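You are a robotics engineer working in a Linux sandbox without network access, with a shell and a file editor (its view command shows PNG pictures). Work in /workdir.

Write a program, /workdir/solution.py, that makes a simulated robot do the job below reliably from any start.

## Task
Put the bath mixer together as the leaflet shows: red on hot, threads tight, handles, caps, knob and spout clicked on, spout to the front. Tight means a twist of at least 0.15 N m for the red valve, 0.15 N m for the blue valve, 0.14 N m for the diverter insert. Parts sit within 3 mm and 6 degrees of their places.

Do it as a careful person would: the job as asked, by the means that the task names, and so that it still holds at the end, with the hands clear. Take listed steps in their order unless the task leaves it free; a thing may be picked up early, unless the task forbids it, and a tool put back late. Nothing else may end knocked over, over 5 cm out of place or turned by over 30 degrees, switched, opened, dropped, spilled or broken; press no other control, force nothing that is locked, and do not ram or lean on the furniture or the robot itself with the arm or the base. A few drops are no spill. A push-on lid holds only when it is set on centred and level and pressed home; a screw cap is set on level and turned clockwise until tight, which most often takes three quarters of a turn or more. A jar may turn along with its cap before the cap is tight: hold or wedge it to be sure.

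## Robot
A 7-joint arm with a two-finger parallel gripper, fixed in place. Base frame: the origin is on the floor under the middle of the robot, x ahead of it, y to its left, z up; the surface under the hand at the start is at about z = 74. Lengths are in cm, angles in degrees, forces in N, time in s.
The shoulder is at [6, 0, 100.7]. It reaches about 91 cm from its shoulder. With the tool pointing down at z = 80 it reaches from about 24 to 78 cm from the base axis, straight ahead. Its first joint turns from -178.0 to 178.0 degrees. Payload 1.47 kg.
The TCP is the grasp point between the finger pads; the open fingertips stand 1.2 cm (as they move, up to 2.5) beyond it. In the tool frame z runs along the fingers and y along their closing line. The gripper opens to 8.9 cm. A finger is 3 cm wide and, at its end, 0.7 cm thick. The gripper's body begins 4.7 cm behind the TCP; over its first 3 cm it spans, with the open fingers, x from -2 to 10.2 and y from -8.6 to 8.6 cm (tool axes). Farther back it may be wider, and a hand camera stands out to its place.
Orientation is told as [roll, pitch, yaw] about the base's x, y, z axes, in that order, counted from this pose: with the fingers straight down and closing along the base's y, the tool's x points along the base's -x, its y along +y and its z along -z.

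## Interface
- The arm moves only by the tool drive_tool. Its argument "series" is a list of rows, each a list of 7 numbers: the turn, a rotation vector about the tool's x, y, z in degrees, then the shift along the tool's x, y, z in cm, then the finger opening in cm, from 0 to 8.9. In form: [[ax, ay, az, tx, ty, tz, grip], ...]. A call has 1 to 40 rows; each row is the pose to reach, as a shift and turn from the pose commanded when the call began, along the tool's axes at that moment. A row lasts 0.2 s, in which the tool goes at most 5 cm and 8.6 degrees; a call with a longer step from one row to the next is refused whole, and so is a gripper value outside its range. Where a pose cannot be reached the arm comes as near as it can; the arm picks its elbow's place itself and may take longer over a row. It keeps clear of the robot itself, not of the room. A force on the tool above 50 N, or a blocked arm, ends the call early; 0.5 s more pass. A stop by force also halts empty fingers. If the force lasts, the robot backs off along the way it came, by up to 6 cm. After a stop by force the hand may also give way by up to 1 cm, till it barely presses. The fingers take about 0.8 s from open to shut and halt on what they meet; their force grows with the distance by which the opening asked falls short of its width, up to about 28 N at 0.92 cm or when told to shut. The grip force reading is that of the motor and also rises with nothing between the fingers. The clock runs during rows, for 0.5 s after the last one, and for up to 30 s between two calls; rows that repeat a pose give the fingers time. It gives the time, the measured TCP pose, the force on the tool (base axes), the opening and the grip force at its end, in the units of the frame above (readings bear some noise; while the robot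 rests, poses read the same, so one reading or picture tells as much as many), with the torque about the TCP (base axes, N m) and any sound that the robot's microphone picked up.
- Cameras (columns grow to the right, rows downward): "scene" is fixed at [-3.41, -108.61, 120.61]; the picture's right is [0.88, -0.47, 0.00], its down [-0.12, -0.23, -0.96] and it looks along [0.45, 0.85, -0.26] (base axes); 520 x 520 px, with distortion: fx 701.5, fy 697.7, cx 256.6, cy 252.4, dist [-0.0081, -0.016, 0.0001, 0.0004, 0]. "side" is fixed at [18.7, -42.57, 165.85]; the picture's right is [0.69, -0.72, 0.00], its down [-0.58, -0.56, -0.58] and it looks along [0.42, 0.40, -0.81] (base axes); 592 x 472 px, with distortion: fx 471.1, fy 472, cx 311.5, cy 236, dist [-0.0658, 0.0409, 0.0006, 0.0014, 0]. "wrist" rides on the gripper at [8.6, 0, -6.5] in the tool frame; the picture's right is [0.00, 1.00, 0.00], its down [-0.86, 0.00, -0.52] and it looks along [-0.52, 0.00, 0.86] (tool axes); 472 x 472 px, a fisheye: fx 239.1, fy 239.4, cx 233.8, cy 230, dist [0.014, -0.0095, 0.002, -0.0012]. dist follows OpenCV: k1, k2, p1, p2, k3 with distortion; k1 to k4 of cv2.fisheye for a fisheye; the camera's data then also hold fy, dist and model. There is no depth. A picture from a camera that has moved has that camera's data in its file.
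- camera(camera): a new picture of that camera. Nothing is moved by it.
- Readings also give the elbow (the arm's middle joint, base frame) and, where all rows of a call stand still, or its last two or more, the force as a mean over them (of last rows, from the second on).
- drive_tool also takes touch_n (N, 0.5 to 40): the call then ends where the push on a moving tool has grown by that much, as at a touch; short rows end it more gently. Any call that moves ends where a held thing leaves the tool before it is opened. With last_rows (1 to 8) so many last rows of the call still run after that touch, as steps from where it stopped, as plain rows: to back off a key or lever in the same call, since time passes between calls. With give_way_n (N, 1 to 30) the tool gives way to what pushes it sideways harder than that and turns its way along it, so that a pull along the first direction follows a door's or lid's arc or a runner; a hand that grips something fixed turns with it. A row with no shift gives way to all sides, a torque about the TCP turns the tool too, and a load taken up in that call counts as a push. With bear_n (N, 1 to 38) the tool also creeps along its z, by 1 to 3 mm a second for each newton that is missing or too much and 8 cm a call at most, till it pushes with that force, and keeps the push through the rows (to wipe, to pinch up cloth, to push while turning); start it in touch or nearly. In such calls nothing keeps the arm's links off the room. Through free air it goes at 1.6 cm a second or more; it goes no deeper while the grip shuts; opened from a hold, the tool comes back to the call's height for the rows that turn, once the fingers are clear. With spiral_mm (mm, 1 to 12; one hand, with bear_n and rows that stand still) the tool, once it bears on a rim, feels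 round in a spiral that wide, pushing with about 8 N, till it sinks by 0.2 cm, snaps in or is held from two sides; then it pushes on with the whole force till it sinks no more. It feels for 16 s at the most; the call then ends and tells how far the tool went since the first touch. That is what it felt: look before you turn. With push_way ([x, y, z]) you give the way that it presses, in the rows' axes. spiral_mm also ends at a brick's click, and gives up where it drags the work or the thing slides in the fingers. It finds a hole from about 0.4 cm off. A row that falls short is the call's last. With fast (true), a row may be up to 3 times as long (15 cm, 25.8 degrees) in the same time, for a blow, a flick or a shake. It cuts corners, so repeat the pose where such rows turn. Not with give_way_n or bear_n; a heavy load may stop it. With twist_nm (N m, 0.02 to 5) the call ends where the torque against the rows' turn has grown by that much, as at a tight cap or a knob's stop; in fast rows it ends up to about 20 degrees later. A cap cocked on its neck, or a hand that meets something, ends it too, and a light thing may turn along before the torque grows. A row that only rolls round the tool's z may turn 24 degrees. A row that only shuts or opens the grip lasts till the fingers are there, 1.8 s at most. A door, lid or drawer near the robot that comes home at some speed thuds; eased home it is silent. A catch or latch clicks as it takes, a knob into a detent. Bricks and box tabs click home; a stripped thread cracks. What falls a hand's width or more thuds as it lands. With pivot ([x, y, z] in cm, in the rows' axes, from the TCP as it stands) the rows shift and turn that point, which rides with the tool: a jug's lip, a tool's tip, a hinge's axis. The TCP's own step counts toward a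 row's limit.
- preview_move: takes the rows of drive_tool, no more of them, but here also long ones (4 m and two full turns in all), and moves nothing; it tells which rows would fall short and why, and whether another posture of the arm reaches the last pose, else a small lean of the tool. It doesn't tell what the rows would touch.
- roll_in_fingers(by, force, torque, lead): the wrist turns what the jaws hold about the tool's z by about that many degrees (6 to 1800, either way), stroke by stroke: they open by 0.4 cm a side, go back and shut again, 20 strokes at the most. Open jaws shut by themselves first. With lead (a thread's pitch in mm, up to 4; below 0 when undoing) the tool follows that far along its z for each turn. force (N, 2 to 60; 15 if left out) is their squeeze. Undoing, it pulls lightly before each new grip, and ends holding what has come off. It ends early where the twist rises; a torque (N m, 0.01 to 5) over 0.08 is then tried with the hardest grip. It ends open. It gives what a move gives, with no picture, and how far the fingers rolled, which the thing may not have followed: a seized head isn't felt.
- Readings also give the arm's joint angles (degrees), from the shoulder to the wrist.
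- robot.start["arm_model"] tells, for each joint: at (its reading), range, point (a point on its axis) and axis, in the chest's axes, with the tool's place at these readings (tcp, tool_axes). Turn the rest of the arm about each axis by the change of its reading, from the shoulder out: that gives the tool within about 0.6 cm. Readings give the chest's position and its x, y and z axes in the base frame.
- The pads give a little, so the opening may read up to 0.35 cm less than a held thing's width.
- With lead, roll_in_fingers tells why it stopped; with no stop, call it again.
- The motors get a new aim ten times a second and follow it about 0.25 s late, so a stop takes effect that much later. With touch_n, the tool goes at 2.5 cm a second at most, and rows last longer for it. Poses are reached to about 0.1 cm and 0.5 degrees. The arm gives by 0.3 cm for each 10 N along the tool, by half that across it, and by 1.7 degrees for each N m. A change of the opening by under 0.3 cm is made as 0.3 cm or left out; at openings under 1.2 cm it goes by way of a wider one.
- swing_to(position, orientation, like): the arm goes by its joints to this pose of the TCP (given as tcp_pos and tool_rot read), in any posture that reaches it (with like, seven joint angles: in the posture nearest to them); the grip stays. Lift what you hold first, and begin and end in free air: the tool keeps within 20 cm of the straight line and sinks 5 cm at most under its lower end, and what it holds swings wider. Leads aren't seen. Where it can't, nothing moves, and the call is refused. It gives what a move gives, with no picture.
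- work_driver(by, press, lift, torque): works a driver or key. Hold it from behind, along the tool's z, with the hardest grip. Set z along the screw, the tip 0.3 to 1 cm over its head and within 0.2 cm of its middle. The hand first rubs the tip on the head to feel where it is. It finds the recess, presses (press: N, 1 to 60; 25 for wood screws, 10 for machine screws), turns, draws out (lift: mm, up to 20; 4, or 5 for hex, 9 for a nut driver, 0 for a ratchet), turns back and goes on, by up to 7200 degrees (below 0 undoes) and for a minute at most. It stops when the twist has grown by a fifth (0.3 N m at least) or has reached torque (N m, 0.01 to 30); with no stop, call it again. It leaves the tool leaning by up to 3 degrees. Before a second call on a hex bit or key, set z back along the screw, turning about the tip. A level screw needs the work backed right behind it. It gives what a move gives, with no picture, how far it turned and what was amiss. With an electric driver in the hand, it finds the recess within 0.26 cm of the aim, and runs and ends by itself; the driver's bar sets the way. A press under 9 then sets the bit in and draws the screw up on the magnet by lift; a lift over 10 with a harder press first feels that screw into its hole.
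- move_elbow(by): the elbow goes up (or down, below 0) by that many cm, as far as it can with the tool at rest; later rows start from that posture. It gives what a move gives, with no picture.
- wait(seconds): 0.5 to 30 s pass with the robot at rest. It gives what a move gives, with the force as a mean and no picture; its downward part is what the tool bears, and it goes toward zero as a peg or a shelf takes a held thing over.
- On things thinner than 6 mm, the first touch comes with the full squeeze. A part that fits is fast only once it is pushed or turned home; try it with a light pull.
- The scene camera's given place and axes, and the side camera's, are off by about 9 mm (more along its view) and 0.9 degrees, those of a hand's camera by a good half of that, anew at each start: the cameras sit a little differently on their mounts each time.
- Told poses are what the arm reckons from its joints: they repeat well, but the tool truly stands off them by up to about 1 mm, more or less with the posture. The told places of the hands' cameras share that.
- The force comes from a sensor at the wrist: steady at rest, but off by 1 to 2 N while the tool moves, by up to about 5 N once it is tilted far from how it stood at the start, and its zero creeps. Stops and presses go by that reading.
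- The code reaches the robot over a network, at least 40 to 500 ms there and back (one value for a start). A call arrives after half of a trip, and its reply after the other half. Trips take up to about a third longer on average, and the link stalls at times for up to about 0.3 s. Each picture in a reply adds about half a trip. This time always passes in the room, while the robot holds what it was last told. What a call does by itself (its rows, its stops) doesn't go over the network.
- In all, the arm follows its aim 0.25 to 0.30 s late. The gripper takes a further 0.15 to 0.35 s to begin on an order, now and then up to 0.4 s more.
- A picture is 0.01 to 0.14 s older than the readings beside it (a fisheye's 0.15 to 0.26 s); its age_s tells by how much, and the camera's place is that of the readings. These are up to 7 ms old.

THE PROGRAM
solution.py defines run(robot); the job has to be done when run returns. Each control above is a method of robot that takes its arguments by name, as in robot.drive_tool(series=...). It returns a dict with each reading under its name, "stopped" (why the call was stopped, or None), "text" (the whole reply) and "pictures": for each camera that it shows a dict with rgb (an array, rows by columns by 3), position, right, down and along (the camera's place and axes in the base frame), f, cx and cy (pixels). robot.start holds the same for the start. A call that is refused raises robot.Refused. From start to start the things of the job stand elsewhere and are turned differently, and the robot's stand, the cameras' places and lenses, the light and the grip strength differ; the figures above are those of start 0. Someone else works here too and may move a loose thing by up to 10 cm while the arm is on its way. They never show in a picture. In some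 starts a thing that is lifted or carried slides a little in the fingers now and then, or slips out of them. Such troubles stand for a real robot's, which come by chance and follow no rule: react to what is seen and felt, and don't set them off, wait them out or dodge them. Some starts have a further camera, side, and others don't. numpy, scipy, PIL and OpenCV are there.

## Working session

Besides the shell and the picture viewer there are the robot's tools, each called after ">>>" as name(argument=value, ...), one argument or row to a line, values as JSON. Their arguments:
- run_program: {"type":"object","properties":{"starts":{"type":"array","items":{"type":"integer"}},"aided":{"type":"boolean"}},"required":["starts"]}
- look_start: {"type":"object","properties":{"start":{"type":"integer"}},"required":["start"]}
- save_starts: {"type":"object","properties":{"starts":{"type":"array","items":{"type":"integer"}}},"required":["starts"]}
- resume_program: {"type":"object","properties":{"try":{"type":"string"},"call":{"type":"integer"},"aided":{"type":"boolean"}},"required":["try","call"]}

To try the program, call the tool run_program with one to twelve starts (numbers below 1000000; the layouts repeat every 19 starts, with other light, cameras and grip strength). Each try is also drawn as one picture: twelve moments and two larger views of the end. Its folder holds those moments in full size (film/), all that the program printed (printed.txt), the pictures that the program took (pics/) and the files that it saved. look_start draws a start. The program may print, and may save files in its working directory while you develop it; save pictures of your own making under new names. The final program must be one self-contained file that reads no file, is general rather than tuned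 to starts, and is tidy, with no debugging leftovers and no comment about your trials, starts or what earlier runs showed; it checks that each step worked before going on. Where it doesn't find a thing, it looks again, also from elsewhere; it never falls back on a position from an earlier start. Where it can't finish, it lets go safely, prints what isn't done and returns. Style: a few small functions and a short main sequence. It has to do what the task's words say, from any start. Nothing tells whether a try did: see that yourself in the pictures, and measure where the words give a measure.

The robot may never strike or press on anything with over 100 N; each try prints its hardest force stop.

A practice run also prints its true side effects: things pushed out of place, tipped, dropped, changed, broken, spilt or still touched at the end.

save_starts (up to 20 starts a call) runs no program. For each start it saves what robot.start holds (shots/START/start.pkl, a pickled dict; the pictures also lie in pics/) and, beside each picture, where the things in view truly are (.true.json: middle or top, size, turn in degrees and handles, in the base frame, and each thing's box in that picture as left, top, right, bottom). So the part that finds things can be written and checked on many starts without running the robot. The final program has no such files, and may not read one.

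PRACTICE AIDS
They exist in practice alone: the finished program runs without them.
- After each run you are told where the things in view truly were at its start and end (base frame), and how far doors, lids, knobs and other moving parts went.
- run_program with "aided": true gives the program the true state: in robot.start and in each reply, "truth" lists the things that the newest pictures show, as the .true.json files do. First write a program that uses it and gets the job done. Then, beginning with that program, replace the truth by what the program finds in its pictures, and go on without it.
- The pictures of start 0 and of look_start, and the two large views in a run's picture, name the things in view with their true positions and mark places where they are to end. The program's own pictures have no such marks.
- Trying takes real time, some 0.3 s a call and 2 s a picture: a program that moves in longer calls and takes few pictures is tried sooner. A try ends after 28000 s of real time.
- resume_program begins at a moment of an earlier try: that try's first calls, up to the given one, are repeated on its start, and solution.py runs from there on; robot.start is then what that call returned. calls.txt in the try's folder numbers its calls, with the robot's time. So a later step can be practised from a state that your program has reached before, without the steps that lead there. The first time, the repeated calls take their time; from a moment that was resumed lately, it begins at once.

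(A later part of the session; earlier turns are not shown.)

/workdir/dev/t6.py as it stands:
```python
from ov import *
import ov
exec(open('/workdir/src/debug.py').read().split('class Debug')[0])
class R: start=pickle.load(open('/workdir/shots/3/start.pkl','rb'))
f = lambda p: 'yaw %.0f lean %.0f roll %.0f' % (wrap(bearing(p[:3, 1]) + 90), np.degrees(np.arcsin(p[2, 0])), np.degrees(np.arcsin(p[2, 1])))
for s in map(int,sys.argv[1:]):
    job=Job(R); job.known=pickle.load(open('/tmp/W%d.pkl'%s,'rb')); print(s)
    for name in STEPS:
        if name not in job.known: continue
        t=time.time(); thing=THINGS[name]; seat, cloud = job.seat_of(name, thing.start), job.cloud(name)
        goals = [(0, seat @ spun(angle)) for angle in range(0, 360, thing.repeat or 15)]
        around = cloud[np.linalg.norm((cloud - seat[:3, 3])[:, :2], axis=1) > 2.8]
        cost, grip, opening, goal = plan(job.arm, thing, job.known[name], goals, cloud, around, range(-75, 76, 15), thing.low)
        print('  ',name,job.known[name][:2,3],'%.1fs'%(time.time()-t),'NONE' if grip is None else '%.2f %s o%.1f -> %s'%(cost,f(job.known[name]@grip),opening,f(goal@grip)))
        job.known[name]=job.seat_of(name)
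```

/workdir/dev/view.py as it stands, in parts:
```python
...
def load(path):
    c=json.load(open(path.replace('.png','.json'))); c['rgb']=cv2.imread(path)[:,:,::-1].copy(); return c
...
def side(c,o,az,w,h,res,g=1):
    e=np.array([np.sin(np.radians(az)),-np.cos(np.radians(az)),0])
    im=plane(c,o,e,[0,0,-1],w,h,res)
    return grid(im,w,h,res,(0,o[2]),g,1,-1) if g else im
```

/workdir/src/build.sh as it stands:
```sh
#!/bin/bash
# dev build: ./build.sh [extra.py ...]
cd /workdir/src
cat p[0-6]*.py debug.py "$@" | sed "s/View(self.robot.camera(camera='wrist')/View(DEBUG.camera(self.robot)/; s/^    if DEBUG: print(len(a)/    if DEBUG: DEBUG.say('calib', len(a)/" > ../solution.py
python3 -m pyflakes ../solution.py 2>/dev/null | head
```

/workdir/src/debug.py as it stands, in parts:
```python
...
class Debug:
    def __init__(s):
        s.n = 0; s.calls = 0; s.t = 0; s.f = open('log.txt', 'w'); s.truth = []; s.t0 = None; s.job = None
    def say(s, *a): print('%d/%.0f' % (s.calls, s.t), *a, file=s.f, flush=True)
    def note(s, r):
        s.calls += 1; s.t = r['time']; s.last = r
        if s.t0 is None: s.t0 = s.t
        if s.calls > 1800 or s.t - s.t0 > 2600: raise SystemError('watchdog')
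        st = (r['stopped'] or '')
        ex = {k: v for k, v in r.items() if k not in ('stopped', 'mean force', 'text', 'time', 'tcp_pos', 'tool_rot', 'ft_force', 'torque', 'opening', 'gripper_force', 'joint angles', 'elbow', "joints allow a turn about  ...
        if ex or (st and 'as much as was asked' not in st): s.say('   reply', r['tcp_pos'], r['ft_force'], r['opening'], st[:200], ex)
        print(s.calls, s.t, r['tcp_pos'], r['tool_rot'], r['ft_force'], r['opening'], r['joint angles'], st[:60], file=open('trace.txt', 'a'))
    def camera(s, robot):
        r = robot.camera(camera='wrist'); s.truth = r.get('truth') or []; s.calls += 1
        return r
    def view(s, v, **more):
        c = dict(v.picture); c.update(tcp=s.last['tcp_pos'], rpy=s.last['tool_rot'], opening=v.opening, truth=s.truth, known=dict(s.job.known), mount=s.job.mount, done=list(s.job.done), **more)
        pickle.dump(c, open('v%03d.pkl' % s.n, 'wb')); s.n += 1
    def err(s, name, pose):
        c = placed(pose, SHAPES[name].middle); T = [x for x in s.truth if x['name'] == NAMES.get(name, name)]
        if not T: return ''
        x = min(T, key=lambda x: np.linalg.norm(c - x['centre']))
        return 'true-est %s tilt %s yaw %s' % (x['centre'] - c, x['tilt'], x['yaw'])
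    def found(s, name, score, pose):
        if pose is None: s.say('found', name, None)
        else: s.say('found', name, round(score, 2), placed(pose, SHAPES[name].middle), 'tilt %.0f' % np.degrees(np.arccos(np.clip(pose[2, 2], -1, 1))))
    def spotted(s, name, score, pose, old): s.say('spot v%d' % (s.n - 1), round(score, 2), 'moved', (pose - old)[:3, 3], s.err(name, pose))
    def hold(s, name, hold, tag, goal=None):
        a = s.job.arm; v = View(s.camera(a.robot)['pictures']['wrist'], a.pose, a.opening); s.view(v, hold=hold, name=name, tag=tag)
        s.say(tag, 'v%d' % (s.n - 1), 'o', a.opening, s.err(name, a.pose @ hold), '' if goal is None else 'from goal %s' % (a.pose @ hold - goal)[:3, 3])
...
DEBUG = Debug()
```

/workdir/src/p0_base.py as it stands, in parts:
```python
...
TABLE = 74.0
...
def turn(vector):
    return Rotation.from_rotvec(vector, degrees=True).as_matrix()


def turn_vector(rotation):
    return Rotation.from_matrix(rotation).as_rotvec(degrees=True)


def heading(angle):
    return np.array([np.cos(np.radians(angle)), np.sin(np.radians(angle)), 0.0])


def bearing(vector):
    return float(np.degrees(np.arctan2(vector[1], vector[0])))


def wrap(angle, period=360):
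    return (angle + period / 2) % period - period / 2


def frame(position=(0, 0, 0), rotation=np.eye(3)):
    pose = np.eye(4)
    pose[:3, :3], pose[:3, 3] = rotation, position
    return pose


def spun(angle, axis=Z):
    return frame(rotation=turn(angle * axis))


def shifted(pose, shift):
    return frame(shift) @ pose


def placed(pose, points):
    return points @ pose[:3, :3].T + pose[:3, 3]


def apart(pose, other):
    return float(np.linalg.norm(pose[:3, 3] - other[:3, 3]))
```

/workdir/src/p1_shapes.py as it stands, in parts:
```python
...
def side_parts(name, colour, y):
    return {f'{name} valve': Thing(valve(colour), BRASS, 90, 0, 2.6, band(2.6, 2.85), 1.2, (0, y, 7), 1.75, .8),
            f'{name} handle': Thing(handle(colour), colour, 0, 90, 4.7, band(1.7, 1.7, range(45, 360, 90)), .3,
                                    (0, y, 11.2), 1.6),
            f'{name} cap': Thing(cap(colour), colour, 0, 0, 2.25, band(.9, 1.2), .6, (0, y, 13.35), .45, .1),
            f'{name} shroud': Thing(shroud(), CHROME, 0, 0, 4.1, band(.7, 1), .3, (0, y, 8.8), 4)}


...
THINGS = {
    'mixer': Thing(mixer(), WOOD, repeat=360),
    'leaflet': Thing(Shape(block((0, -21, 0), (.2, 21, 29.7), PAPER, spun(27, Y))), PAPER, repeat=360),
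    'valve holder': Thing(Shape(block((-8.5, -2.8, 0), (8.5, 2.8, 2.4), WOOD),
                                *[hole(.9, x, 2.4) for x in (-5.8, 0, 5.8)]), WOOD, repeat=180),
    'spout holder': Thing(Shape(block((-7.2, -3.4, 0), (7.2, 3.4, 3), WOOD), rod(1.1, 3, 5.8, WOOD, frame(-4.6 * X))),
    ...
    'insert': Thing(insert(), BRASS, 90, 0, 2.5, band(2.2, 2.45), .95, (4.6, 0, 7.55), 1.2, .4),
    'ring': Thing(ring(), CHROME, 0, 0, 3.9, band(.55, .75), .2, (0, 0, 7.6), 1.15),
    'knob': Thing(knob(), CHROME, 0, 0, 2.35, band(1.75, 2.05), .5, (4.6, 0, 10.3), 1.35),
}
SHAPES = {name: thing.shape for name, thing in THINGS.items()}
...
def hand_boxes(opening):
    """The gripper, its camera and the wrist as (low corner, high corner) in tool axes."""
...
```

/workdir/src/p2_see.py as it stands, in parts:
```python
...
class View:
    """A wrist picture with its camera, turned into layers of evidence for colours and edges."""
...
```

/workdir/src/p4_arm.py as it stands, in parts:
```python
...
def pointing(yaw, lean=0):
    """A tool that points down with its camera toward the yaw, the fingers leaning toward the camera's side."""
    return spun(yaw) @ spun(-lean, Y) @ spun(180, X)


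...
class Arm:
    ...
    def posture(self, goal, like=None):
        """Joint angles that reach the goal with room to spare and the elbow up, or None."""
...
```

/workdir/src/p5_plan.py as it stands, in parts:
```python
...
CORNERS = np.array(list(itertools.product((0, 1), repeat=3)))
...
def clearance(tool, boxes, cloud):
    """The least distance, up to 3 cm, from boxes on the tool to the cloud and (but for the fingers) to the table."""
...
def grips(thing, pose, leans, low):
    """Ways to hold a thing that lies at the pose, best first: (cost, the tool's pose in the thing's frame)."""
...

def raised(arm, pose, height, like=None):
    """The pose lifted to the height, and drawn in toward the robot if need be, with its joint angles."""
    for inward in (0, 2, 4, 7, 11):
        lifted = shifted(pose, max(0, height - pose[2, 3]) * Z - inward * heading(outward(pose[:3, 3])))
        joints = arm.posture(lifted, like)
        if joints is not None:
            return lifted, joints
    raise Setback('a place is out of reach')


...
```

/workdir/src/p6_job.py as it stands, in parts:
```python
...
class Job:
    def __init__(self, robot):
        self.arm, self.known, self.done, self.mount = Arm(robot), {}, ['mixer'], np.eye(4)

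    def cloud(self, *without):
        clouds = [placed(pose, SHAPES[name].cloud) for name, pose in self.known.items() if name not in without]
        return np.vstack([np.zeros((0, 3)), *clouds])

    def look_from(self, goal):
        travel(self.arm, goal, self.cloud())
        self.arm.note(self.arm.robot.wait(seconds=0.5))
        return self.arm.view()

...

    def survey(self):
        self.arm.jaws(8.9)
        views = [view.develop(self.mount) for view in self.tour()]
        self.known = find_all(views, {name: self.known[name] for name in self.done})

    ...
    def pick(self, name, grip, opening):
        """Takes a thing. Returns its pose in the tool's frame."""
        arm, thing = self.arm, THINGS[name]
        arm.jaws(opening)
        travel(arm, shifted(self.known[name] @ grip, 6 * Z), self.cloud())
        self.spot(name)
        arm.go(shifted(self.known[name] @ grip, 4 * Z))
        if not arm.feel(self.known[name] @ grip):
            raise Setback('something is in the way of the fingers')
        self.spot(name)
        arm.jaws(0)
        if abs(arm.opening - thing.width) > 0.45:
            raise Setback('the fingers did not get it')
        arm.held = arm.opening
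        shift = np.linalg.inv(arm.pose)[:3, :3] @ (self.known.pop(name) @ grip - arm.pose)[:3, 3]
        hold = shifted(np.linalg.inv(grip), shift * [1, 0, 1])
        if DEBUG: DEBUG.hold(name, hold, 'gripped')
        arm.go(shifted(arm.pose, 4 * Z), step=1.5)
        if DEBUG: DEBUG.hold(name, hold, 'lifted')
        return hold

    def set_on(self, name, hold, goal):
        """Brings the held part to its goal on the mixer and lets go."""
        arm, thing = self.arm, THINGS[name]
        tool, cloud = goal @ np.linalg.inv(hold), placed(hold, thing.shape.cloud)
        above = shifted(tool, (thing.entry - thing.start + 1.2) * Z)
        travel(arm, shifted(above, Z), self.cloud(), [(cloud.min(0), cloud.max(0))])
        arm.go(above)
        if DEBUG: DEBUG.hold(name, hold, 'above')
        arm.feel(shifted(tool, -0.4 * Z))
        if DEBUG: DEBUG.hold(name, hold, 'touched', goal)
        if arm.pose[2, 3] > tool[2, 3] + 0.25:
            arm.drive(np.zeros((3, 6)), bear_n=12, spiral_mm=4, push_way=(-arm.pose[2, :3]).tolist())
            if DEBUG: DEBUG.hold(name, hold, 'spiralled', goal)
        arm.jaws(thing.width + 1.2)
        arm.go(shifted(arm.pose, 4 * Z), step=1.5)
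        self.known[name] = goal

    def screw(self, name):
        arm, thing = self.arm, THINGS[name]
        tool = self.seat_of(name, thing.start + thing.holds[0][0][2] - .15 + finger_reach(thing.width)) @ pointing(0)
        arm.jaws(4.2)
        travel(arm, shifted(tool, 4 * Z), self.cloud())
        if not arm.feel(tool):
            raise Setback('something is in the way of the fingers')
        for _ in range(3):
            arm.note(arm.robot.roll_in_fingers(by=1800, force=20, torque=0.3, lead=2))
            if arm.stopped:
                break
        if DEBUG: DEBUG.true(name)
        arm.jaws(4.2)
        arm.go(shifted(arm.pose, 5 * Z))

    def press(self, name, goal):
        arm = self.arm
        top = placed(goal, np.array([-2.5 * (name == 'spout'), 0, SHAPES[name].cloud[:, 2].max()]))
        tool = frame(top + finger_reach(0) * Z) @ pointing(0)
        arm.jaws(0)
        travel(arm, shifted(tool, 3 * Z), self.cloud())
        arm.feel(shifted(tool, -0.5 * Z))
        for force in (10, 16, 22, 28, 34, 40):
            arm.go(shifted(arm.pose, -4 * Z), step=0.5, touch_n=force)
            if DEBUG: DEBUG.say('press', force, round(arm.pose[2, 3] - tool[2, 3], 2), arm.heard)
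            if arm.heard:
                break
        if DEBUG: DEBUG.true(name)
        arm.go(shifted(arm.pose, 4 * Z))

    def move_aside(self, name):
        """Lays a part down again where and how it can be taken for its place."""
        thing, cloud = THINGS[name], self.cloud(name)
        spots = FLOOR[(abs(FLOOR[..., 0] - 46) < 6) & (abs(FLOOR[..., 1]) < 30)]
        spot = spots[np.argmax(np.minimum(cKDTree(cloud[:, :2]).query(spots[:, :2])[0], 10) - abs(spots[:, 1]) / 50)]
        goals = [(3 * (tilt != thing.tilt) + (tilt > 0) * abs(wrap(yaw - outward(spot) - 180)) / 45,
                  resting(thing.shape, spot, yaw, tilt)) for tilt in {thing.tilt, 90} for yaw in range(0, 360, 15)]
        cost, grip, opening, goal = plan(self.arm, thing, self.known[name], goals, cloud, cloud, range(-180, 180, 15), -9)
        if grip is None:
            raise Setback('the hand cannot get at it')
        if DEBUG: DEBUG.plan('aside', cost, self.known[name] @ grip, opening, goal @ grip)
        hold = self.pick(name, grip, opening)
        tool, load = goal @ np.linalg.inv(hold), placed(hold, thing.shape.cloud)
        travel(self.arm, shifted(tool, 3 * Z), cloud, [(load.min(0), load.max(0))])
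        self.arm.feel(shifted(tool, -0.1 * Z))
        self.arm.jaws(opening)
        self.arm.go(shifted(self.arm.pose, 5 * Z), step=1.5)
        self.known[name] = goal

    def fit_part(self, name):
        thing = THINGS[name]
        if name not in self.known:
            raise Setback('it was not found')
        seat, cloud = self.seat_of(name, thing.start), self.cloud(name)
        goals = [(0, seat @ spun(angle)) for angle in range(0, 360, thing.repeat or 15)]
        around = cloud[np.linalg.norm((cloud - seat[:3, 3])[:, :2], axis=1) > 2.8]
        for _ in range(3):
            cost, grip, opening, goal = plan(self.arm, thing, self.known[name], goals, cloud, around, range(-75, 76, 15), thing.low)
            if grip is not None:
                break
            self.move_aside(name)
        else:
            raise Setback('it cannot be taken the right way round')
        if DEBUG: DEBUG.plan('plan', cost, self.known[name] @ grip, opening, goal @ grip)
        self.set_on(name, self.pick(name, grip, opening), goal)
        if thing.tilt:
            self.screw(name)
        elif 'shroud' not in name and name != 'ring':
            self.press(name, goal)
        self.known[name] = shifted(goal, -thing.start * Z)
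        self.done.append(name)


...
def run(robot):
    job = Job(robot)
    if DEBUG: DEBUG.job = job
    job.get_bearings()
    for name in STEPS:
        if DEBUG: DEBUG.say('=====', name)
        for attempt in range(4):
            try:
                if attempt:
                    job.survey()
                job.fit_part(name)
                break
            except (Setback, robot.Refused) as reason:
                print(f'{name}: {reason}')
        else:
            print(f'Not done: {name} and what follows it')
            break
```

```bash
cd /workdir/dev; cat > t8.py <<'E'
from ov import *
class R: start=pickle.load(open('/workdir/shots/0/start.pkl','rb'))
arm=Arm(R); print(np.array(arm.model['range']).T)
for p,y,l in [((48.8,27.4,93),-61,-15),((60.2,6.5,93),0,75),((60.2,6.5,85),0,75),((60.2,6.5,85),30,75),((60.2,6.5,85),-30,75),((60.2,6.5,85),60,75),((60.2,6.5,85),90,75),((40.3,28.6,93),60,15),((60.3,-2.9,85),165,-75),((60.3,-2.9,93),165,-75),((60.3,-2.9,99),165,-75),((60.3,-2.9,105),165,-75),((60.3,-2.9,85),120,-75),((60.3,-2.9,85),90,-75),((64.6,-11,85.5),180,-60),((64.6,-11,85.5),0,60),((64.6,-11,85.5),30,60),((64.6,-11,85.5),60,60)]:
    g=frame(p)@pointing(y,l); print(p,y,l,arm.posture(g),g[:3,2])
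E
python3 t8.py; sed -n 28,48p ../runs/018_start6/trace.txt | cut -c1-170
```

```text
[[-175. -116. -175.   -3. -175.  -95. -175.]
 [ 175.  118.  175.  181.  175.  178.  175.]]
(48.8, 27.4, 93) -61 -15 [ 26.69   9.68   0.   112.11  17.39  59.98  78.73] [-0.13  0.23 -0.97]
(60.2, 6.5, 93) 0 75 [ 13.36  24.97   0.   147.71  13.96 -67.9   -1.82] [ 0.97 -0.   -0.26]
(60.2, 6.5, 85) 0 75 [ 12.68  42.5    0.   141.35  12.5  -78.77   0.86] [ 0.97 -0.   -0.26]
(60.2, 6.5, 85) 30 75 [  -4.61   17.52    0.    139.62  139.03   56.76 -164.67] [ 0.84  0.48 -0.26]
(60.2, 6.5, 85) -30 75 [  24.     21.3     0.    134.09 -117.56   61.84  157.53] [ 0.84 -0.48 -0.26]
(60.2, 6.5, 85) 60 75 [ -15.18   27.6     0.    123.98   95.78   69.79 -150.65] [ 0.48  0.84 -0.26]
(60.2, 6.5, 85) 90 75 [ -17.71   43.46    0.     96.35   66.98   89.52 -142.07] [ 0.    0.97 -0.26]
(40.3, 28.6, 93) 60 15 [ 37.97 -10.61   0.   139.29   9.12  37.71 -28.57] [ 0.13  0.22 -0.97]
(60.3, -2.9, 85) 165 -75 [   2.95   15.53    0.    142.49 -158.46   54.28   -8.18] [ 0.93 -0.25 -0.26]
(60.3, -2.9, 93) 165 -75 [   1.58    2.12    0.    142.16 -155.31   41.36  -14.62] [ 0.93 -0.25 -0.26]
(60.3, -2.9, 99) 165 -75 [   0.2    -5.83    0.    139.67 -151.06   31.61  -21.19] [ 0.93 -0.25 -0.26]
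(60.3, -2.9, 105) 165 -75 [  -1.59  -11.71    0.    135.68 -144.14   22.52  -30.19] [ 0.93 -0.25 -0.26]
(60.3, -2.9, 85) 120 -75 [ 19.77  29.05   0.   121.57 -91.34  71.96 -30.52] [ 0.48 -0.84 -0.26]
(60.3, -2.9, 85) 90 -75 [ 21.36  45.54   0.    92.58 -64.19  92.42 -38.47] [-0.   -0.97 -0.26]
(64.6, -11, 85.5) 180 -60 [-12.    19.52   0.   122.96 153.94  24.14  18.  ] [ 0.87  0.   -0.5 ]
(64.6, -11, 85.5) 0 60 [ -11.99   19.52    0.    122.97  153.97   24.15 -162.03] [ 0.87 -0.   -0.5 ]
(64.6, -11, 85.5) 30 60 [ -21.67   23.1     0.    120.31  101.11   43.78 -137.51] [ 0.75  0.43 -0.5 ]
(64.6, -11, 85.5) 60 60 [ -28.98   35.4     0.    100.7    68.84   68.2  -131.71] [ 0.43  0.75 -0.5 ]
42 63.9 [48.73, 17.48, 93.07] [0.3, -14.7, 146.6] [0.4, -1.3, -0.6] 2.77 [16.3, 7.7, 0.7, 112.8, 11.8, 69.6, 45.3] 
43 68.4 [60.08, -3.53, 93.01] [-0.6, 74.8, 179.3] [-1.3, 2.7, 0.4] 2.77 [-6.5, 24.3, -1.0, 149.1, -7.7, -68.3, 1.5] 
44 69.6 [60.04, -3.43, 88.35] [0.6, 75.2, -179.5] [-0.9, 2.3, 0.6] 2.77 [-6.1, 35.2, -0.8, 145.6, -6.8, -76.1, 0.2] 
45 70.6 [60.15, -3.5, 87.32] [0.6, 75.2, -179.4] [-1.0, 2.4, 0.6] 2.77 [-6.2, 37.5, -0.8, 144.5, -6.8, -77.2, 0.1] 
47 72.8 [60.15, -3.5, 84.97] [-0.5, 75.0, 179.5] [-0.3, 1.0, 3.6] 2.77 [-6.2, 42.4, -0.7, 142.3, -6.7, -79.7, 0.0] 
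49 74.3 [60.12, -3.23, 84.86] [-0.4, 75.2, 179.8] [-0.5, 3.6, 3.6] 3.78 [-6.1, 42.8, -0.5, 142.2, -6.6, -80.2, -0.1] 
50 75.7 [60.1, -3.42, 88.79] [-0.5, 75.0, 179.4] [-1.1, 2.6, 0.9] 3.82 [-6.2, 33.9, -0.7, 146.0, -6.8, -74.9, 0.5] 
51 76.7 [60.1, -3.41, 88.8] [-0.5, 75.0, 179.4] [-1.2, 2.5, 0.9] 4.21 [-6.2, 33.9, -0.7, 146.0, -6.8, -74.9, 0.5] 
52 78.2 [60.07, -3.4, 95.98] [-0.6, 75.0, 179.4] [-0.8, 2.2, 1.1] 4.21 [-6.5, 17.8, -0.8, 150.5, -7.8, -63.3, 2.1] 
53 81.5 [61.97, -3.42, 96.01] [0.1, 0.1, 179.8] [0.4, -0.1, 0.3] 4.25 [-2.2, 17.7, -1.5, 95.5, 0.4, 66.7, -3.5] 
54 82.8 [61.84, -3.5, 90.77] [0.0, -0.1, -179.7] [0.3, 0.0, -0.1] 4.25 [-2.4, 20.2, -1.4, 100.7, 0.6, 59.2, -4.2] 
55 85.4 [62.03, -3.42, 86.71] [0.0, -0.2, 179.7] [0.1, -0.1, -0.2] 4.21 [-2.3, 23.4, -1.4, 103.1, 0.7, 53.7, -3.7] 
56 150.4 [61.95, -3.48, 86.28] [-0.2, -0.5, -10.3] [0.1, 0.1, 0.0] 4.13 [24.4, 26.7, -31.8, 103.8, 16.8, 53.7, 175.7] 
57 186.3 [61.94, -3.52, 86.12] [-0.4, -0.1, 29.2] [-0.1, 0.1, 0.1] 4.13 [18.7, 25.5, -25.2, 103.9, 12.9, 53.1, 138.7] the twist at the wrist rose to the torque asked for
59 187.4 [61.94, -3.52, 86.12] [-0.4, -0.1, 29.2] [0.3, 0.1, -0.1] 4.13 [18.7, 25.5, -25.2, 103.9, 12.9, 53.1, 138.7] 
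60 188.7 [61.89, -3.51, 91.14] [-0.4, -0.1, 29.2] [0.2, 0.2, 0.0] 4.13 [19.4, 21.8, -26.4, 100.5, 10.6, 59.9, 140.1] 
61 190.1 [61.91, -3.5, 91.13] [-0.4, -0.1, 29.2] [0.1, 0.4, 0.0] 4.13 [19.4, 21.8, -26.4, 100.5, 10.6, 59.9, 140.1] 
62 191.2 [61.95, -3.52, 93.07] [-0.4, -0.1, 29.2] [-0.1, 0.1, -0.2] 4.13 [19.6, 20.6, -26.7, 98.8, 9.9, 62.6, 140.6] 
63 196.2 [47.92, 27.4, 93.0] [0.3, -14.9, -58.2] [-0.5, 0.6, 0.3] 4.13 [34.4, 9.1, 5.0, 112.6, -17.9, 61.2, -73.4] 
64 197.8 [47.99, 27.34, 82.98] [-0.1, -15.1, -58.2] [-0.4, 0.7, 0.4] 4.13 [37.7, 18.0, 0.6, 118.2, -20.8, 47.6, -68.9] 
66 199.0 [47.9, 27.58, 81.04] [-0.1, -15.1, -58.1] [-0.5, 0.8, 0.4] 4.13 [37.9, 20.3, 0.6, 118.6, -21.7, 45.0, -67.5] 
```

```bash
cd /workdir/src; cat > p4_arm.py <<'E'


# ---------------------------------------------------------------- the arm

LEVEL = np.diag([-1.0, 1.0, -1.0])


def pointing(yaw, lean=0):
    """A tool that points down with its camera toward the yaw, the fingers leaning toward the camera's side."""
    return spun(yaw) @ spun(-lean, Y) @ spun(180, X)


def outward(position):
    return bearing(position - 6 * X)


class Setback(Exception):
    """A step did not work."""


class Arm:
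    def __init__(self, robot):
        self.robot, self.model = robot, robot.start['arm_model']
        self.chest = frame(robot.start['chest position'], np.array(robot.start['chest axes']).T)
        self.asked, self.held, self.snaps = 8.9, 0, 0
        self.note(robot.start)

    def note(self, reply):
        rotation = Rotation.from_euler('xyz', reply['tool_rot'], degrees=True).as_matrix() @ LEVEL
        self.pose, self.joints = frame(reply['tcp_pos'], rotation), np.array(reply['joint angles'])
        self.opening, self.stopped = reply['opening'], reply['stopped'] or ''
        self.snaps += 'snap' in str(reply.get('heard'))
        if DEBUG: DEBUG.note(reply)
        if self.held and (self.opening < self.held - 0.6 or 'left the tool' in self.stopped):
            self.held = 0
            raise Setback('it slipped out of the fingers')
        return reply

    def forward(self, joints):
        """The tool's pose at these joint angles, with a point and the direction of each joint's axis."""
        pose, points, axes = self.chest, [], []
        turns = turn(np.array(self.model['axis']) * (joints - self.model['at'])[:, None])
        for point, axis, rotation in zip(np.array(self.model['point']), self.model['axis'], turns):
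            points.append(placed(pose, point))
            axes.append(pose[:3, :3] @ axis)
            pose = pose @ frame(point - rotation @ point, rotation)
        return pose @ frame(self.model['tcp'], np.array(self.model['tool_axes']).T), np.array(points), np.array(axes)

    def solve(self, goal, joints):
        """Joint angles near the given ones that reach the goal without swivelling the elbow, or None."""
        for _ in range(20):
            pose, points, axes = self.forward(joints)
            error = np.r_[(goal - pose)[:3, 3] / 30, np.radians(turn_vector(goal[:3, :3] @ pose[:3, :3].T))]
            if np.linalg.norm(error) < 2e-3:
                return joints if joints[3] > 35 else None
            slopes = np.vstack([np.cross(axes, pose[:3, 3] - points).T / 30, axes.T]) * [1, 1, 0, 1, 1, 1, 1]
            change = slopes.T @ np.linalg.solve(slopes @ slopes.T + 1e-3 * np.eye(6), error)
            joints = joints + np.clip(np.degrees(change), -20, 20)
        return None

    def posture(self, goal):
        """Joint angles that reach the goal with the elbow up, the wrist unflipped and room to spare, or None."""
        swivel, (low, high) = outward(placed(goal, -25 * Z)), np.array(self.model['range']).T
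        for bend in (60, -60):
            joints = self.solve(goal, np.array([swivel, 20, 0, 110, 0, bend, wrap(swivel - bearing(goal[:3, 1]) - 90)]))
            if joints is not None:
                joints[6] = wrap(joints[6])
                if ((joints > low + 8) & (joints < high - 8)).all() and abs(joints[4]) < 115 and joints[3] > 40:
                    return joints
        return None

    def swing(self, goal, joints):
        """Goes by the joints, in stages short enough to keep to the way that was checked."""
        count = int(1 + np.max(abs(joints - self.joints) / [90, 60, 90, 60, 70, 70, 200]))
        for stage, angles in enumerate(np.linspace(self.joints, joints, count + 1)[1:], 1):
            pose = goal if stage == count else self.forward(angles)[0]
            told = Rotation.from_matrix(pose[:3, :3] @ LEVEL).as_euler('xyz', degrees=True)
            self.note(self.robot.swing_to(position=pose[:3, 3].tolist(), orientation=told.tolist(), like=angles.tolist()))
            if apart(self.pose, pose) > 1:
                raise Setback('the arm was stopped on its way')

    def drive(self, rows, **options):
        return self.note(self.robot.drive_tool(series=[[*map(float, row), self.asked] for row in rows], **options))

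    def go(self, goal, step=3.0, **options):
        """Moves in a straight line. Tells whether the tool got there."""
        change = np.linalg.inv(self.pose) @ goal
        move = np.r_[turn_vector(change[:3, :3]), change[:3, 3]]
        count = int(min(39, 1 + max(np.linalg.norm(move[:3]) / 8, np.linalg.norm(move[3:]) / step)))
        self.drive(np.minimum(np.arange(1, count + 2) / count, 1)[:, None] * move, **options)
        return apart(self.pose, goal) < 0.2

    def rise(self, height):
        self.go(shifted(self.pose, height * Z), step=1.5)

    def feel(self, goal, force=4, step=0.5):
        """Moves gently until it gets there (True) or has been stopped twice at the same place (False)."""
        for _ in range(5):
            before = self.pose
            if self.go(goal, step, touch_n=force):
                return True
            if apart(self.pose, before) < 0.12:
                break
        return False

    def jaws(self, opening):
        self.asked, self.held = float(np.clip(opening, 0, 8.9)), 0
        self.drive(np.zeros((2, 6)))

    def view(self):
        view = View(self.robot.camera(camera='wrist')['pictures']['wrist'], self.pose, self.opening)
        if DEBUG: DEBUG.view(view)
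        return view
E
python3 - <<'E'
s=open('p5_plan.py').read()
s=s[:s.index('def raised(')]+'''def lifts(arm, pose, joints):
    """The pose and ever higher ones over it, drawn in toward the robot if need be, each with its joint angles."""
    found, inward = [(pose, joints)], -heading(outward(pose[:3, 3]))
    for height in (2, 4, 7, 10, 13, 17, 21):
        for shift in (0, 2, 4, 7, 11):
            lifted = shifted(pose, height * Z + min(shift, height - 2) * inward)
            joints = arm.solve(lifted, found[-1][1])
            if joints is not None and abs(joints - found[-1][1]).max() < 45 and abs(joints[6]) < 172:
                found.append((lifted, joints))
                break
    return found


def travel(arm, goal, cloud, load=()):
    """Takes the hand, and the boxes of its load, to the goal by the lowest way that clears the cloud and small parts."""
    boxes, joints = np.array([*hand_boxes(arm.opening), *load]), arm.posture(goal)
    if joints is None:
        raise Setback('a place is out of reach')

    def clear(angles):
        tool = arm.forward(angles)[0]
        return placed(tool, boxes[:, CORNERS, [0, 1, 2]])[..., 2].min() > TABLE + 3.2 and clearance(tool, boxes, cloud) > 1.8

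    ends = [[lift for lift in lifts(arm, *end) if clear(lift[1])] for end in ((arm.pose, arm.joints), (goal, joints))]
    ways = sorted(itertools.product(*ends), key=lambda way: way[0][0][2, 3] ** 9 + way[1][0][2, 3] ** 9)
    for (start, first), (end, last) in ways:
        if all(map(clear, np.linspace(first, last, int(3 + abs(last - first).max() / 4)))):
            if apart(start, arm.pose) > 0.5:
                arm.go(start)
            arm.swing(end, last)
            if apart(end, goal) > 0.5:
                arm.go(goal)
            return
    raise Setback('there is no clear way')
'''
open('p5_plan.py','w').write(s)

s=open('p6_job.py').read()
s=s.replace("self.arm, self.known, self.done, self.mount = Arm(robot), {}, ['mixer'], np.eye(4)","self.arm, self.known, self.done, self.mount = Arm(robot), {}, ['mixer'], np.eye(4)\n        self.load, self.origin = [], None")
s=s.replace('''    def look_from(self, goal):
        travel(self.arm, goal, self.cloud())
''','''    def move(self, goal):
        travel(self.arm, goal, self.cloud(), self.load if self.arm.held else [])

    def look_from(self, goal):
        self.move(goal)
''')
s=s.replace('''    def survey(self):
        self.arm.jaws(8.9)
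''','''    def put_down(self, tool):
        self.move(shifted(tool, 3 * Z))
        self.arm.feel(shifted(tool, -0.3 * Z))
        self.arm.jaws(self.arm.opening + 1.2)
        self.arm.rise(5)

    def free_hand(self):
        """Lays a held part back where it came from and gets the hand up and open."""
        self.arm.rise(3)
        if self.arm.held:
            self.put_down(self.origin)
        self.arm.rise(3)
        self.arm.jaws(8.9)

    def survey(self):
        self.free_hand()
''')
s=s.replace("travel(arm, shifted(self.known[name] @ grip, 6 * Z), self.cloud())","self.move(shifted(self.known[name] @ grip, 6 * Z))")
s=s.replace('''        arm.go(shifted(arm.pose, 4 * Z), step=1.5)
        if DEBUG: DEBUG.hold(name, hold, 'lifted')
''','''        cloud = placed(hold, thing.shape.cloud)
        self.load, self.origin = [(cloud.min(0), cloud.max(0))], arm.pose
        arm.rise(4)
''')
s=s.replace("tool, cloud = goal @ np.linalg.inv(hold), placed(hold, thing.shape.cloud)","tool = goal @ np.linalg.inv(hold)")
s=s.replace('''        travel(arm, shifted(above, Z), self.cloud(), [(cloud.min(0), cloud.max(0))])
''','''        self.move(shifted(above, Z))
''')
s=s.replace('''        arm.go(shifted(arm.pose, 4 * Z), step=1.5)
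        self.known[name] = goal

    def screw''','''        arm.rise(4)
        self.known[name] = goal

    def screw''')
s=s.replace("travel(arm, shifted(tool, 4 * Z), self.cloud())","self.move(shifted(tool, 4 * Z))").replace("travel(arm, shifted(tool, 3 * Z), self.cloud())","self.move(shifted(tool, 3 * Z))")
s=s.replace('''        arm.feel(shifted(tool, -0.5 * Z))
        for force in (10, 16, 22, 28, 34, 40):
            arm.go(shifted(arm.pose, -4 * Z), step=0.5, touch_n=force)
            if DEBUG: DEBUG.say('press', force, round(arm.pose[2, 3] - tool[2, 3], 2), arm.heard)
            if arm.heard:
                break
''','''        arm.feel(shifted(tool, -0.8 * Z))
        if DEBUG: DEBUG.say('top', round(arm.pose[2, 3] - tool[2, 3], 2), arm.snaps)
        for force in (12, 22, 32, 40):
            if arm.snaps:
                break
            arm.go(shifted(arm.pose, -4.5 * Z), step=0.5, touch_n=force)
            if DEBUG: DEBUG.say('press', force, round(arm.pose[2, 3] - tool[2, 3], 2), arm.snaps)
''')
s=s.replace('''        hold = self.pick(name, grip, opening)
        tool, load = goal @ np.linalg.inv(hold), placed(hold, thing.shape.cloud)
        travel(self.arm, shifted(tool, 3 * Z), cloud, [(load.min(0), load.max(0))])
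        self.arm.feel(shifted(tool, -0.1 * Z))
        self.arm.jaws(opening)
        self.arm.go(shifted(self.arm.pose, 5 * Z), step=1.5)
''','''        self.put_down(goal @ np.linalg.inv(self.pick(name, grip, opening)))
''')
s=s.replace("        self.set_on(name, self.pick","        self.arm.snaps = 0\n        self.set_on(name, self.pick")
s=s.replace("print(f'{name}: {reason}')","print(f'{name}: {reason}')\n                if DEBUG: DEBUG.say('!!!!', reason)")
s=s.replace("            break\n" if 0 else "            print(f'Not done: {name} and what follows it')\n            break\n","            print(f'Not done: {name} and what follows it')\n            break\n    job.free_hand()\n")
open('p6_job.py','w').write(s)
s=open('p1_shapes.py').read()
s=s.replace("(0, 0, 7.6), 1.15)","(0, 0, 7.8), .95)").replace("(4.6, 0, 10.3), 1.35)","(4.6, 0, 10.4), 1.25, .12)").replace("(0, y, 11.2), 1.6)","(0, y, 11.2), 1.6, .12)")
open('p1_shapes.py','w').write(s)
s=open('debug.py').read()
s=s.replace("        if ex or (st and 'as much as was asked' not in st): s.say('   reply', r['tcp_pos'], r['ft_force'], r['opening'], st[:200], ex)","        ex = {k: v for k, v in ex.items() if not k.startswith('stopped')}\n        if ex or (st and 'as much as was asked' not in st): s.say('   reply', r['tcp_pos'], r['ft_force'], r['opening'], '' if 'as much as was asked' in st else st[:70], ex)")
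s=s.replace("            if 0: pass","")
s=s.replace("        else: s.say('found', name, round(score, 2), placed(pose, SHAPES[name].middle), 'tilt %.0f' % np.degrees(np.arccos(np.clip(pose[2, 2], -1, 1))))","        else: s.say('found', name, round(score, 2), placed(pose, SHAPES[name].middle), 'tilt %.0f' % np.degrees(np.arccos(np.clip(pose[2, 2], -1, 1))), s.err(name, pose))")
s=s.replace("        r = robot.camera(camera='wrist'); s.truth = r.get('truth') or []; s.calls += 1","        r = robot.camera(camera='wrist'); s.truth = r.get('truth') or []; s.calls += 1\n        for x in s.truth:\n            k = x['name']; near = [y for y in s.seen.setdefault(k, []) if np.linalg.norm(np.subtract(y['centre'], x['centre'])) < .5]\n            if not near:\n                if len(s.seen[k]) > ('shroud' in k) and np.linalg.norm(np.subtract(x['centre'], s.last['tcp_pos'])) > 6.5 and x['centre'][2] < 82: s.say('   NEW PLACE', k, x['centre'], 'tilt', x['tilt'])\n                s.seen[k].append(x)")
s=s.replace("s.job = None","s.job = None; s.seen = {}")
open('debug.py','w').write(s)
E
./build.sh; cd ../dev; time python3 t6.py 0 1 2 5 6 7 8 10 11| grep -E "valve|insert|^[0-9]|NONE"
```

```text
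0
   red valve [47.4  30.37] 0.5s 7.21 yaw -62 lean -15 roll 0 o4.2 -> yaw -0 lean 75 roll 0
   blue valve [44.14 -8.42] 0.3s 7.77 yaw -166 lean 15 roll -0 o4.2 -> yaw -150 lean -75 roll 0
   insert [ 62.59 -13.72] 0.1s NONE
1
   red valve [76.15  2.38] 0.1s NONE
   blue valve [74.91 -6.03] 0.1s NONE
   insert [66.57  4.68] 0.8s 10.17 yaw 161 lean -15 roll 0 o3.4 -> yaw 0 lean 75 roll 0
2
   red valve [ 71.73 -14.58] 0.1s NONE
   blue valve [46.32 14.86] 0.5s 7.14 yaw 88 lean -15 roll 0 o4.2 -> yaw -15 lean 75 roll 0
   insert [59.15 31.75] 0.6s 8.62 yaw 3 lean -15 roll 0 o4.1 -> yaw 0 lean 75 roll 0
5
   red valve [40.59 18.57] 0.5s 7.30 yaw 163 lean -15 roll 0 o4.2 -> yaw 0 lean 75 roll 0
   blue valve [61.52 28.46] 0.3s 7.21 yaw 35 lean 15 roll -0 o4.2 -> yaw -150 lean -75 roll 0
   insert [45.95  9.21] 0.8s 10.12 yaw -34 lean -15 roll 0 o4.1 -> yaw 0 lean 75 roll 0
6
   red valve [45.95 19.37] 0.5s 7.13 yaw -33 lean -15 roll 0 o4.2 -> yaw 15 lean 75 roll 0
   blue valve [49.65 24.59] 0.5s 7.20 yaw 121 lean -15 roll 0 o4.2 -> yaw -15 lean 75 roll 0
   insert [58.98 33.66] 1.0s 7.87 yaw 164 lean -30 roll 0 o4.1 -> yaw -0 lean 60 roll 0
7
   red valve [42.61  0.8 ] 0.5s 7.10 yaw -28 lean -15 roll 0 o4.2 -> yaw -0 lean 75 roll 0
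   blue valve [57.47 28.64] 0.5s 7.25 yaw -74 lean -15 roll 0 o4.2 -> yaw -15 lean 75 roll 0
   insert [ 52.19 -12.27] 0.9s 8.39 yaw 150 lean -30 roll 0 o4.1 -> yaw -0 lean 60 roll 0
8
   red valve [80.43  6.8 ] 0.5s 7.44 yaw 12 lean 30 roll -0 o4.2 -> yaw -150 lean -60 roll 0
   blue valve [47.47 18.43] 0.5s 7.14 yaw 90 lean -15 roll 0 o4.2 -> yaw -15 lean 75 roll 0
   insert [50.97 -3.21] 1.0s 7.78 yaw -121 lean -30 roll 0 o4.1 -> yaw 0 lean 60 roll 0
   blue handle [ 78.14 -36.02] 0.5s NONE
   ring [ 78.74 -12.34] 4.0s NONE
10
   red valve [51.61 -4.4 ] 0.2s NONE
   blue valve [49.17 34.15] 0.5s 7.17 yaw -39 lean -15 roll 0 o4.2 -> yaw -15 lean 75 roll 0
   insert [58.46 37.14] 0.1s NONE
11
   red valve [71.41 19.69] 0.1s NONE
   blue valve [63.42 39.78] 0.5s 7.24 yaw -58 lean -15 roll 0 o4.2 -> yaw -15 lean 75 roll 0
   insert [52.36 27.16] 0.5s 7.71 yaw 26 lean -30 roll 0 o4.1 -> yaw -0 lean 60 roll 0
real	1m12.737s
user	1m10.591s
sys	0m2.272s
```

```bash
cd /workdir/dev; cat > t9.py <<'E'
from ov import *
class R: start=pickle.load(open('/workdir/shots/3/start.pkl','rb'))
f = lambda p: 'yaw %.0f lean %.0f roll %.0f' % (wrap(bearing(p[:3, 1]) + 90), np.degrees(np.arcsin(p[2, 0])), np.degrees(np.arcsin(p[2, 1])))
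job=Job(R); job.known=pickle.load(open('/tmp/W%s.pkl'%sys.argv[1],'rb')); name=sys.argv[2]; th=THINGS[name]; pose=job.known[name]; cloud=job.cloud(name); arm=job.arm
print(outward(pose[:3,3]), {k:v[:2,3].round() for k,v in job.known.items() if apart(v,pose)<20})
n=0
for c,g in grips(th,pose,range(-75,76,15),th.low if len(sys.argv)<4 else -9):
    T=pose@g; j=arm.posture(T)
    if j is not None and n<14: n+=1; print('%.2f'%c,f(T),j,arm.posture(shifted(T,6*Z)) is not None,[round(clearance(shifted(T,r*Z),hand_boxes(th.width+.9),cloud),2) for r in (0,2,5)])
E
python3 t9.py 8 "blue handle"; python3 t9.py 8 ring;  python3 t9.py 8 ring x; python3 t9.py 10 insert x;  python3 t9.py 0 insert x; python3 t9.py 1 "red valve" x
```

```text
-26.529692700970564 {'spout holder': array([ 66., -30.]), 'spout': array([ 69., -31.]), 'blue handle': array([ 78., -36.])}
2.88 yaw 133 lean -30 roll 0 [ -24.7    66.76    0.     55.88  -21.92   31.19 -141.02] True [np.float64(0.0), np.float64(0.17), np.float64(0.23)]
2.88 yaw -47 lean 30 roll 0 [-24.71  66.74   0.    55.93 -21.93  31.17  38.98] True [np.float64(0.0), np.float64(0.0), np.float64(0.8)]
4.64 yaw -47 lean 45 roll 0 [-26.61  63.85   0.    65.33 -62.57  16.48  76.66] True [np.float64(0.0), np.float64(0.0), np.float64(0.0)]
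4.64 yaw 133 lean -45 roll 0 [ -26.59   63.57    0.     65.77  -63.07   16.42 -102.8 ] True [np.float64(-1.84), np.float64(0.0), np.float64(0.17)]
-9.628213619803796 {'mixer': array([ 67., -11.]), 'leaflet': array([ 86., -11.]), 'red valve': array([80.,  7.]), 'ring': array([ 79., -12.])}
2.08 yaw -75 lean 15 roll 0 [ -5.98  69.39   0.    42.92 -15.71  63.1   75.62] True [np.float64(0.0), np.float64(0.0), np.float64(1.05)]
2.08 yaw -150 lean -15 roll 0 [-11.92  61.63   0.    58.55  13.19  49.29 130.4 ] True [np.float64(0.0), np.float64(0.0), np.float64(1.09)]
2.08 yaw 0 lean 15 roll 0 [-10.18  58.47   0.    65.5    3.97  41.32 -12.81] True [np.float64(0.36), np.float64(1.99), np.float64(3.0)]
2.08 yaw 15 lean 15 roll 0 [-11.04  59.53   0.    63.11   9.38  44.21 -31.99] True [np.float64(0.0), np.float64(1.75), np.float64(3.0)]
2.08 yaw 30 lean 15 roll 0 [-11.93  61.64   0.    58.54  13.19  49.29 -49.61] True [np.float64(0.0), np.float64(0.73), np.float64(2.42)]
2.08 yaw 45 lean 15 roll 0 [-12.79  65.3    0.    51.    15.23  56.5  -65.41] True [np.float64(0.0), np.float64(0.13), np.float64(1.34)]
2.08 yaw -60 lean 15 roll 0 [ -6.77  63.89   0.    53.84 -14.82  54.07  61.12] True [np.float64(0.0), np.float64(0.2), np.float64(1.87)]
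2.08 yaw -45 lean 15 roll 0 [ -7.65  60.9    0.    60.1  -12.27  47.63  44.76] True [np.float64(0.0), np.float64(1.35), np.float64(3.0)]
2.08 yaw -30 lean 15 roll 0 [-8.53 59.12  0.   64.02 -7.96 43.14 26.65] True [np.float64(0.22), np.float64(1.95), np.float64(3.0)]
2.08 yaw -15 lean 15 roll 0 [-9.37 58.33  0.   65.8  -2.22 40.95  7.14] True [np.float64(0.36), np.float64(2.03), np.float64(3.0)]
2.08 yaw 105 lean -15 roll 0 [  -5.98   69.44    0.     42.82  -15.71   63.14 -104.39] True [np.float64(0.0), np.float64(0.0), np.float64(1.05)]
2.08 yaw 120 lean -15 roll 0 [  -6.77   63.92    0.     53.78  -14.82   54.1  -118.89] True [np.float64(0.0), np.float64(0.2), np.float64(1.87)]
2.08 yaw 135 lean -15 roll 0 [  -7.64   60.93    0.     60.05  -12.26   47.66 -135.24] True [np.float64(0.0), np.float64(0.25), np.float64(1.33)]
2.08 yaw 150 lean -15 roll 0 [  -8.53   59.14    0.     63.98   -7.96   43.16 -153.35] True [np.float64(0.0), np.float64(0.0), np.float64(1.33)]
-9.628213619803796 {'mixer': array([ 67., -11.]), 'leaflet': array([ 86., -11.]), 'red valve': array([80.,  7.]), 'ring': array([ 79., -12.])}
2.08 yaw -75 lean 15 roll 0 [ -5.98  69.39   0.    42.92 -15.71  63.1   75.62] True [np.float64(0.0), np.float64(0.0), np.float64(1.05)]
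2.08 yaw -150 lean -15 roll 0 [-11.92  61.63   0.    58.55  13.19  49.29 130.4 ] True [np.float64(0.0), np.float64(0.0), np.float64(1.09)]
2.08 yaw 0 lean 15 roll 0 [-10.18  58.47   0.    65.5    3.97  41.32 -12.81] True [np.float64(0.36), np.float64(1.99), np.float64(3.0)]
2.08 yaw 15 lean 15 roll 0 [-11.04  59.53   0.    63.11   9.38  44.21 -31.99] True [np.float64(0.0), np.float64(1.75), np.float64(3.0)]
2.08 yaw 30 lean 15 roll 0 [-11.93  61.64   0.    58.54  13.19  49.29 -49.61] True [np.float64(0.0), np.float64(0.73), np.float64(2.42)]
2.08 yaw 45 lean 15 roll 0 [-12.79  65.3    0.    51.    15.23  56.5  -65.41] True [np.float64(0.0), np.float64(0.13), np.float64(1.34)]
2.08 yaw -60 lean 15 roll 0 [ -6.77  63.89   0.    53.84 -14.82  54.07  61.12] True [np.float64(0.0), np.float64(0.2), np.float64(1.87)]
2.08 yaw -45 lean 15 roll 0 [ -7.65  60.9    0.    60.1  -12.27  47.63  44.76] True [np.float64(0.0), np.float64(1.35), np.float64(3.0)]
2.08 yaw -30 lean 15 roll 0 [-8.53 59.12  0.   64.02 -7.96 43.14 26.65] True [np.float64(0.22), np.float64(1.95), np.float64(3.0)]
2.08 yaw -15 lean 15 roll 0 [-9.37 58.33  0.   65.8  -2.22 40.95  7.14] True [np.float64(0.36), np.float64(2.03), np.float64(3.0)]
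2.08 yaw 105 lean -15 roll 0 [  -5.98   69.44    0.     42.82  -15.71   63.14 -104.39] True [np.float64(0.0), np.float64(0.0), np.float64(1.05)]
2.08 yaw 120 lean -15 roll 0 [  -6.77   63.92    0.     53.78  -14.82   54.1  -118.89] True [np.float64(0.0), np.float64(0.2), np.float64(1.87)]
2.08 yaw 135 lean -15 roll 0 [  -7.64   60.93    0.     60.05  -12.26   47.66 -135.24] True [np.float64(0.0), np.float64(0.25), np.float64(1.33)]
2.08 yaw 150 lean -15 roll 0 [  -8.53   59.14    0.     63.98   -7.96   43.16 -153.35] True [np.float64(0.0), np.float64(0.0), np.float64(1.33)]
35.298994120300556 {'valve holder': array([59., 19.]), 'blue valve': array([49., 34.]), 'blue shroud': array([68., 28.]), 'insert': array([58., 37.]), 'knob': array([59., 48.])}
0.83 yaw -106 lean 15 roll -0 [ 39.47  67.16   0.    43.29  -8.41  82.13 147.98] False [np.float64(3.0), np.float64(3.0), np.float64(3.0)]
0.83 yaw 74 lean -15 roll 0 [ 39.46  67.16   0.    43.28  -8.42  82.13 -32.03] False [np.float64(3.0), np.float64(3.0), np.float64(3.0)]
3.30 yaw 74 lean -14 roll 15 [ 43.26  54.48   0.    67.53 -22.33  65.65 -17.65] True [np.float64(3.0), np.float64(3.0), np.float64(3.0)]
3.30 yaw -106 lean 14 roll -15 [ 43.27  54.49   0.    67.53 -22.33  65.65 162.36] True [np.float64(3.0), np.float64(3.0), np.float64(3.0)]
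-13.6293238317146 {'mixer': array([62., -1.]), 'spout holder': array([ 66., -23.]), 'spout': array([ 70., -24.]), 'red cap': array([54., -5.]), 'blue valve': array([44., -8.]), 'blue cap': array([ 55., -21.]), 'insert': array([ 63., -14.])}
0.83 yaw -26 lean -15 roll 0 [-15.19  51.85   0.    70.66   3.01  72.23   9.83] True [np.float64(0.0), np.float64(0.11), np.float64(0.38)]
3.30 yaw -26 lean -14 roll -15 [-20.44  49.34   0.    75.36  17.02  70.08  -4.04] True [np.float64(0.0), np.float64(0.0), np.float64(0.0)]
3.30 yaw -26 lean -14 roll 15 [-9.81 55.78  0.   63.   -9.7  80.24 21.74] True [np.float64(0.0), np.float64(0.26), np.float64(1.22)]
3.30 yaw 154 lean 14 roll -15 [  -9.81   55.81    0.     62.96   -9.7    80.26 -158.26] True [np.float64(0.0), np.float64(0.26), np.float64(1.22)]
1.9454500124752065 {'mixer': array([ 62., -11.]), 'leaflet': array([84., -3.]), 'red valve': array([76.,  2.]), 'blue valve': array([75., -6.]), 'insert': array([67.,  5.]), 'ring': array([77., 18.])}
3.33 yaw -118 lean 14 roll -15 [  9.66  60.77   0.    57.67 -24.03  61.43 141.49] True [np.float64(3.0), np.float64(3.0), np.float64(3.0)]
3.33 yaw 62 lean -14 roll 15 [  9.65  60.78   0.    57.66 -24.03  61.44 -38.52] True [np.float64(3.0), np.float64(3.0), np.float64(3.0)]
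```

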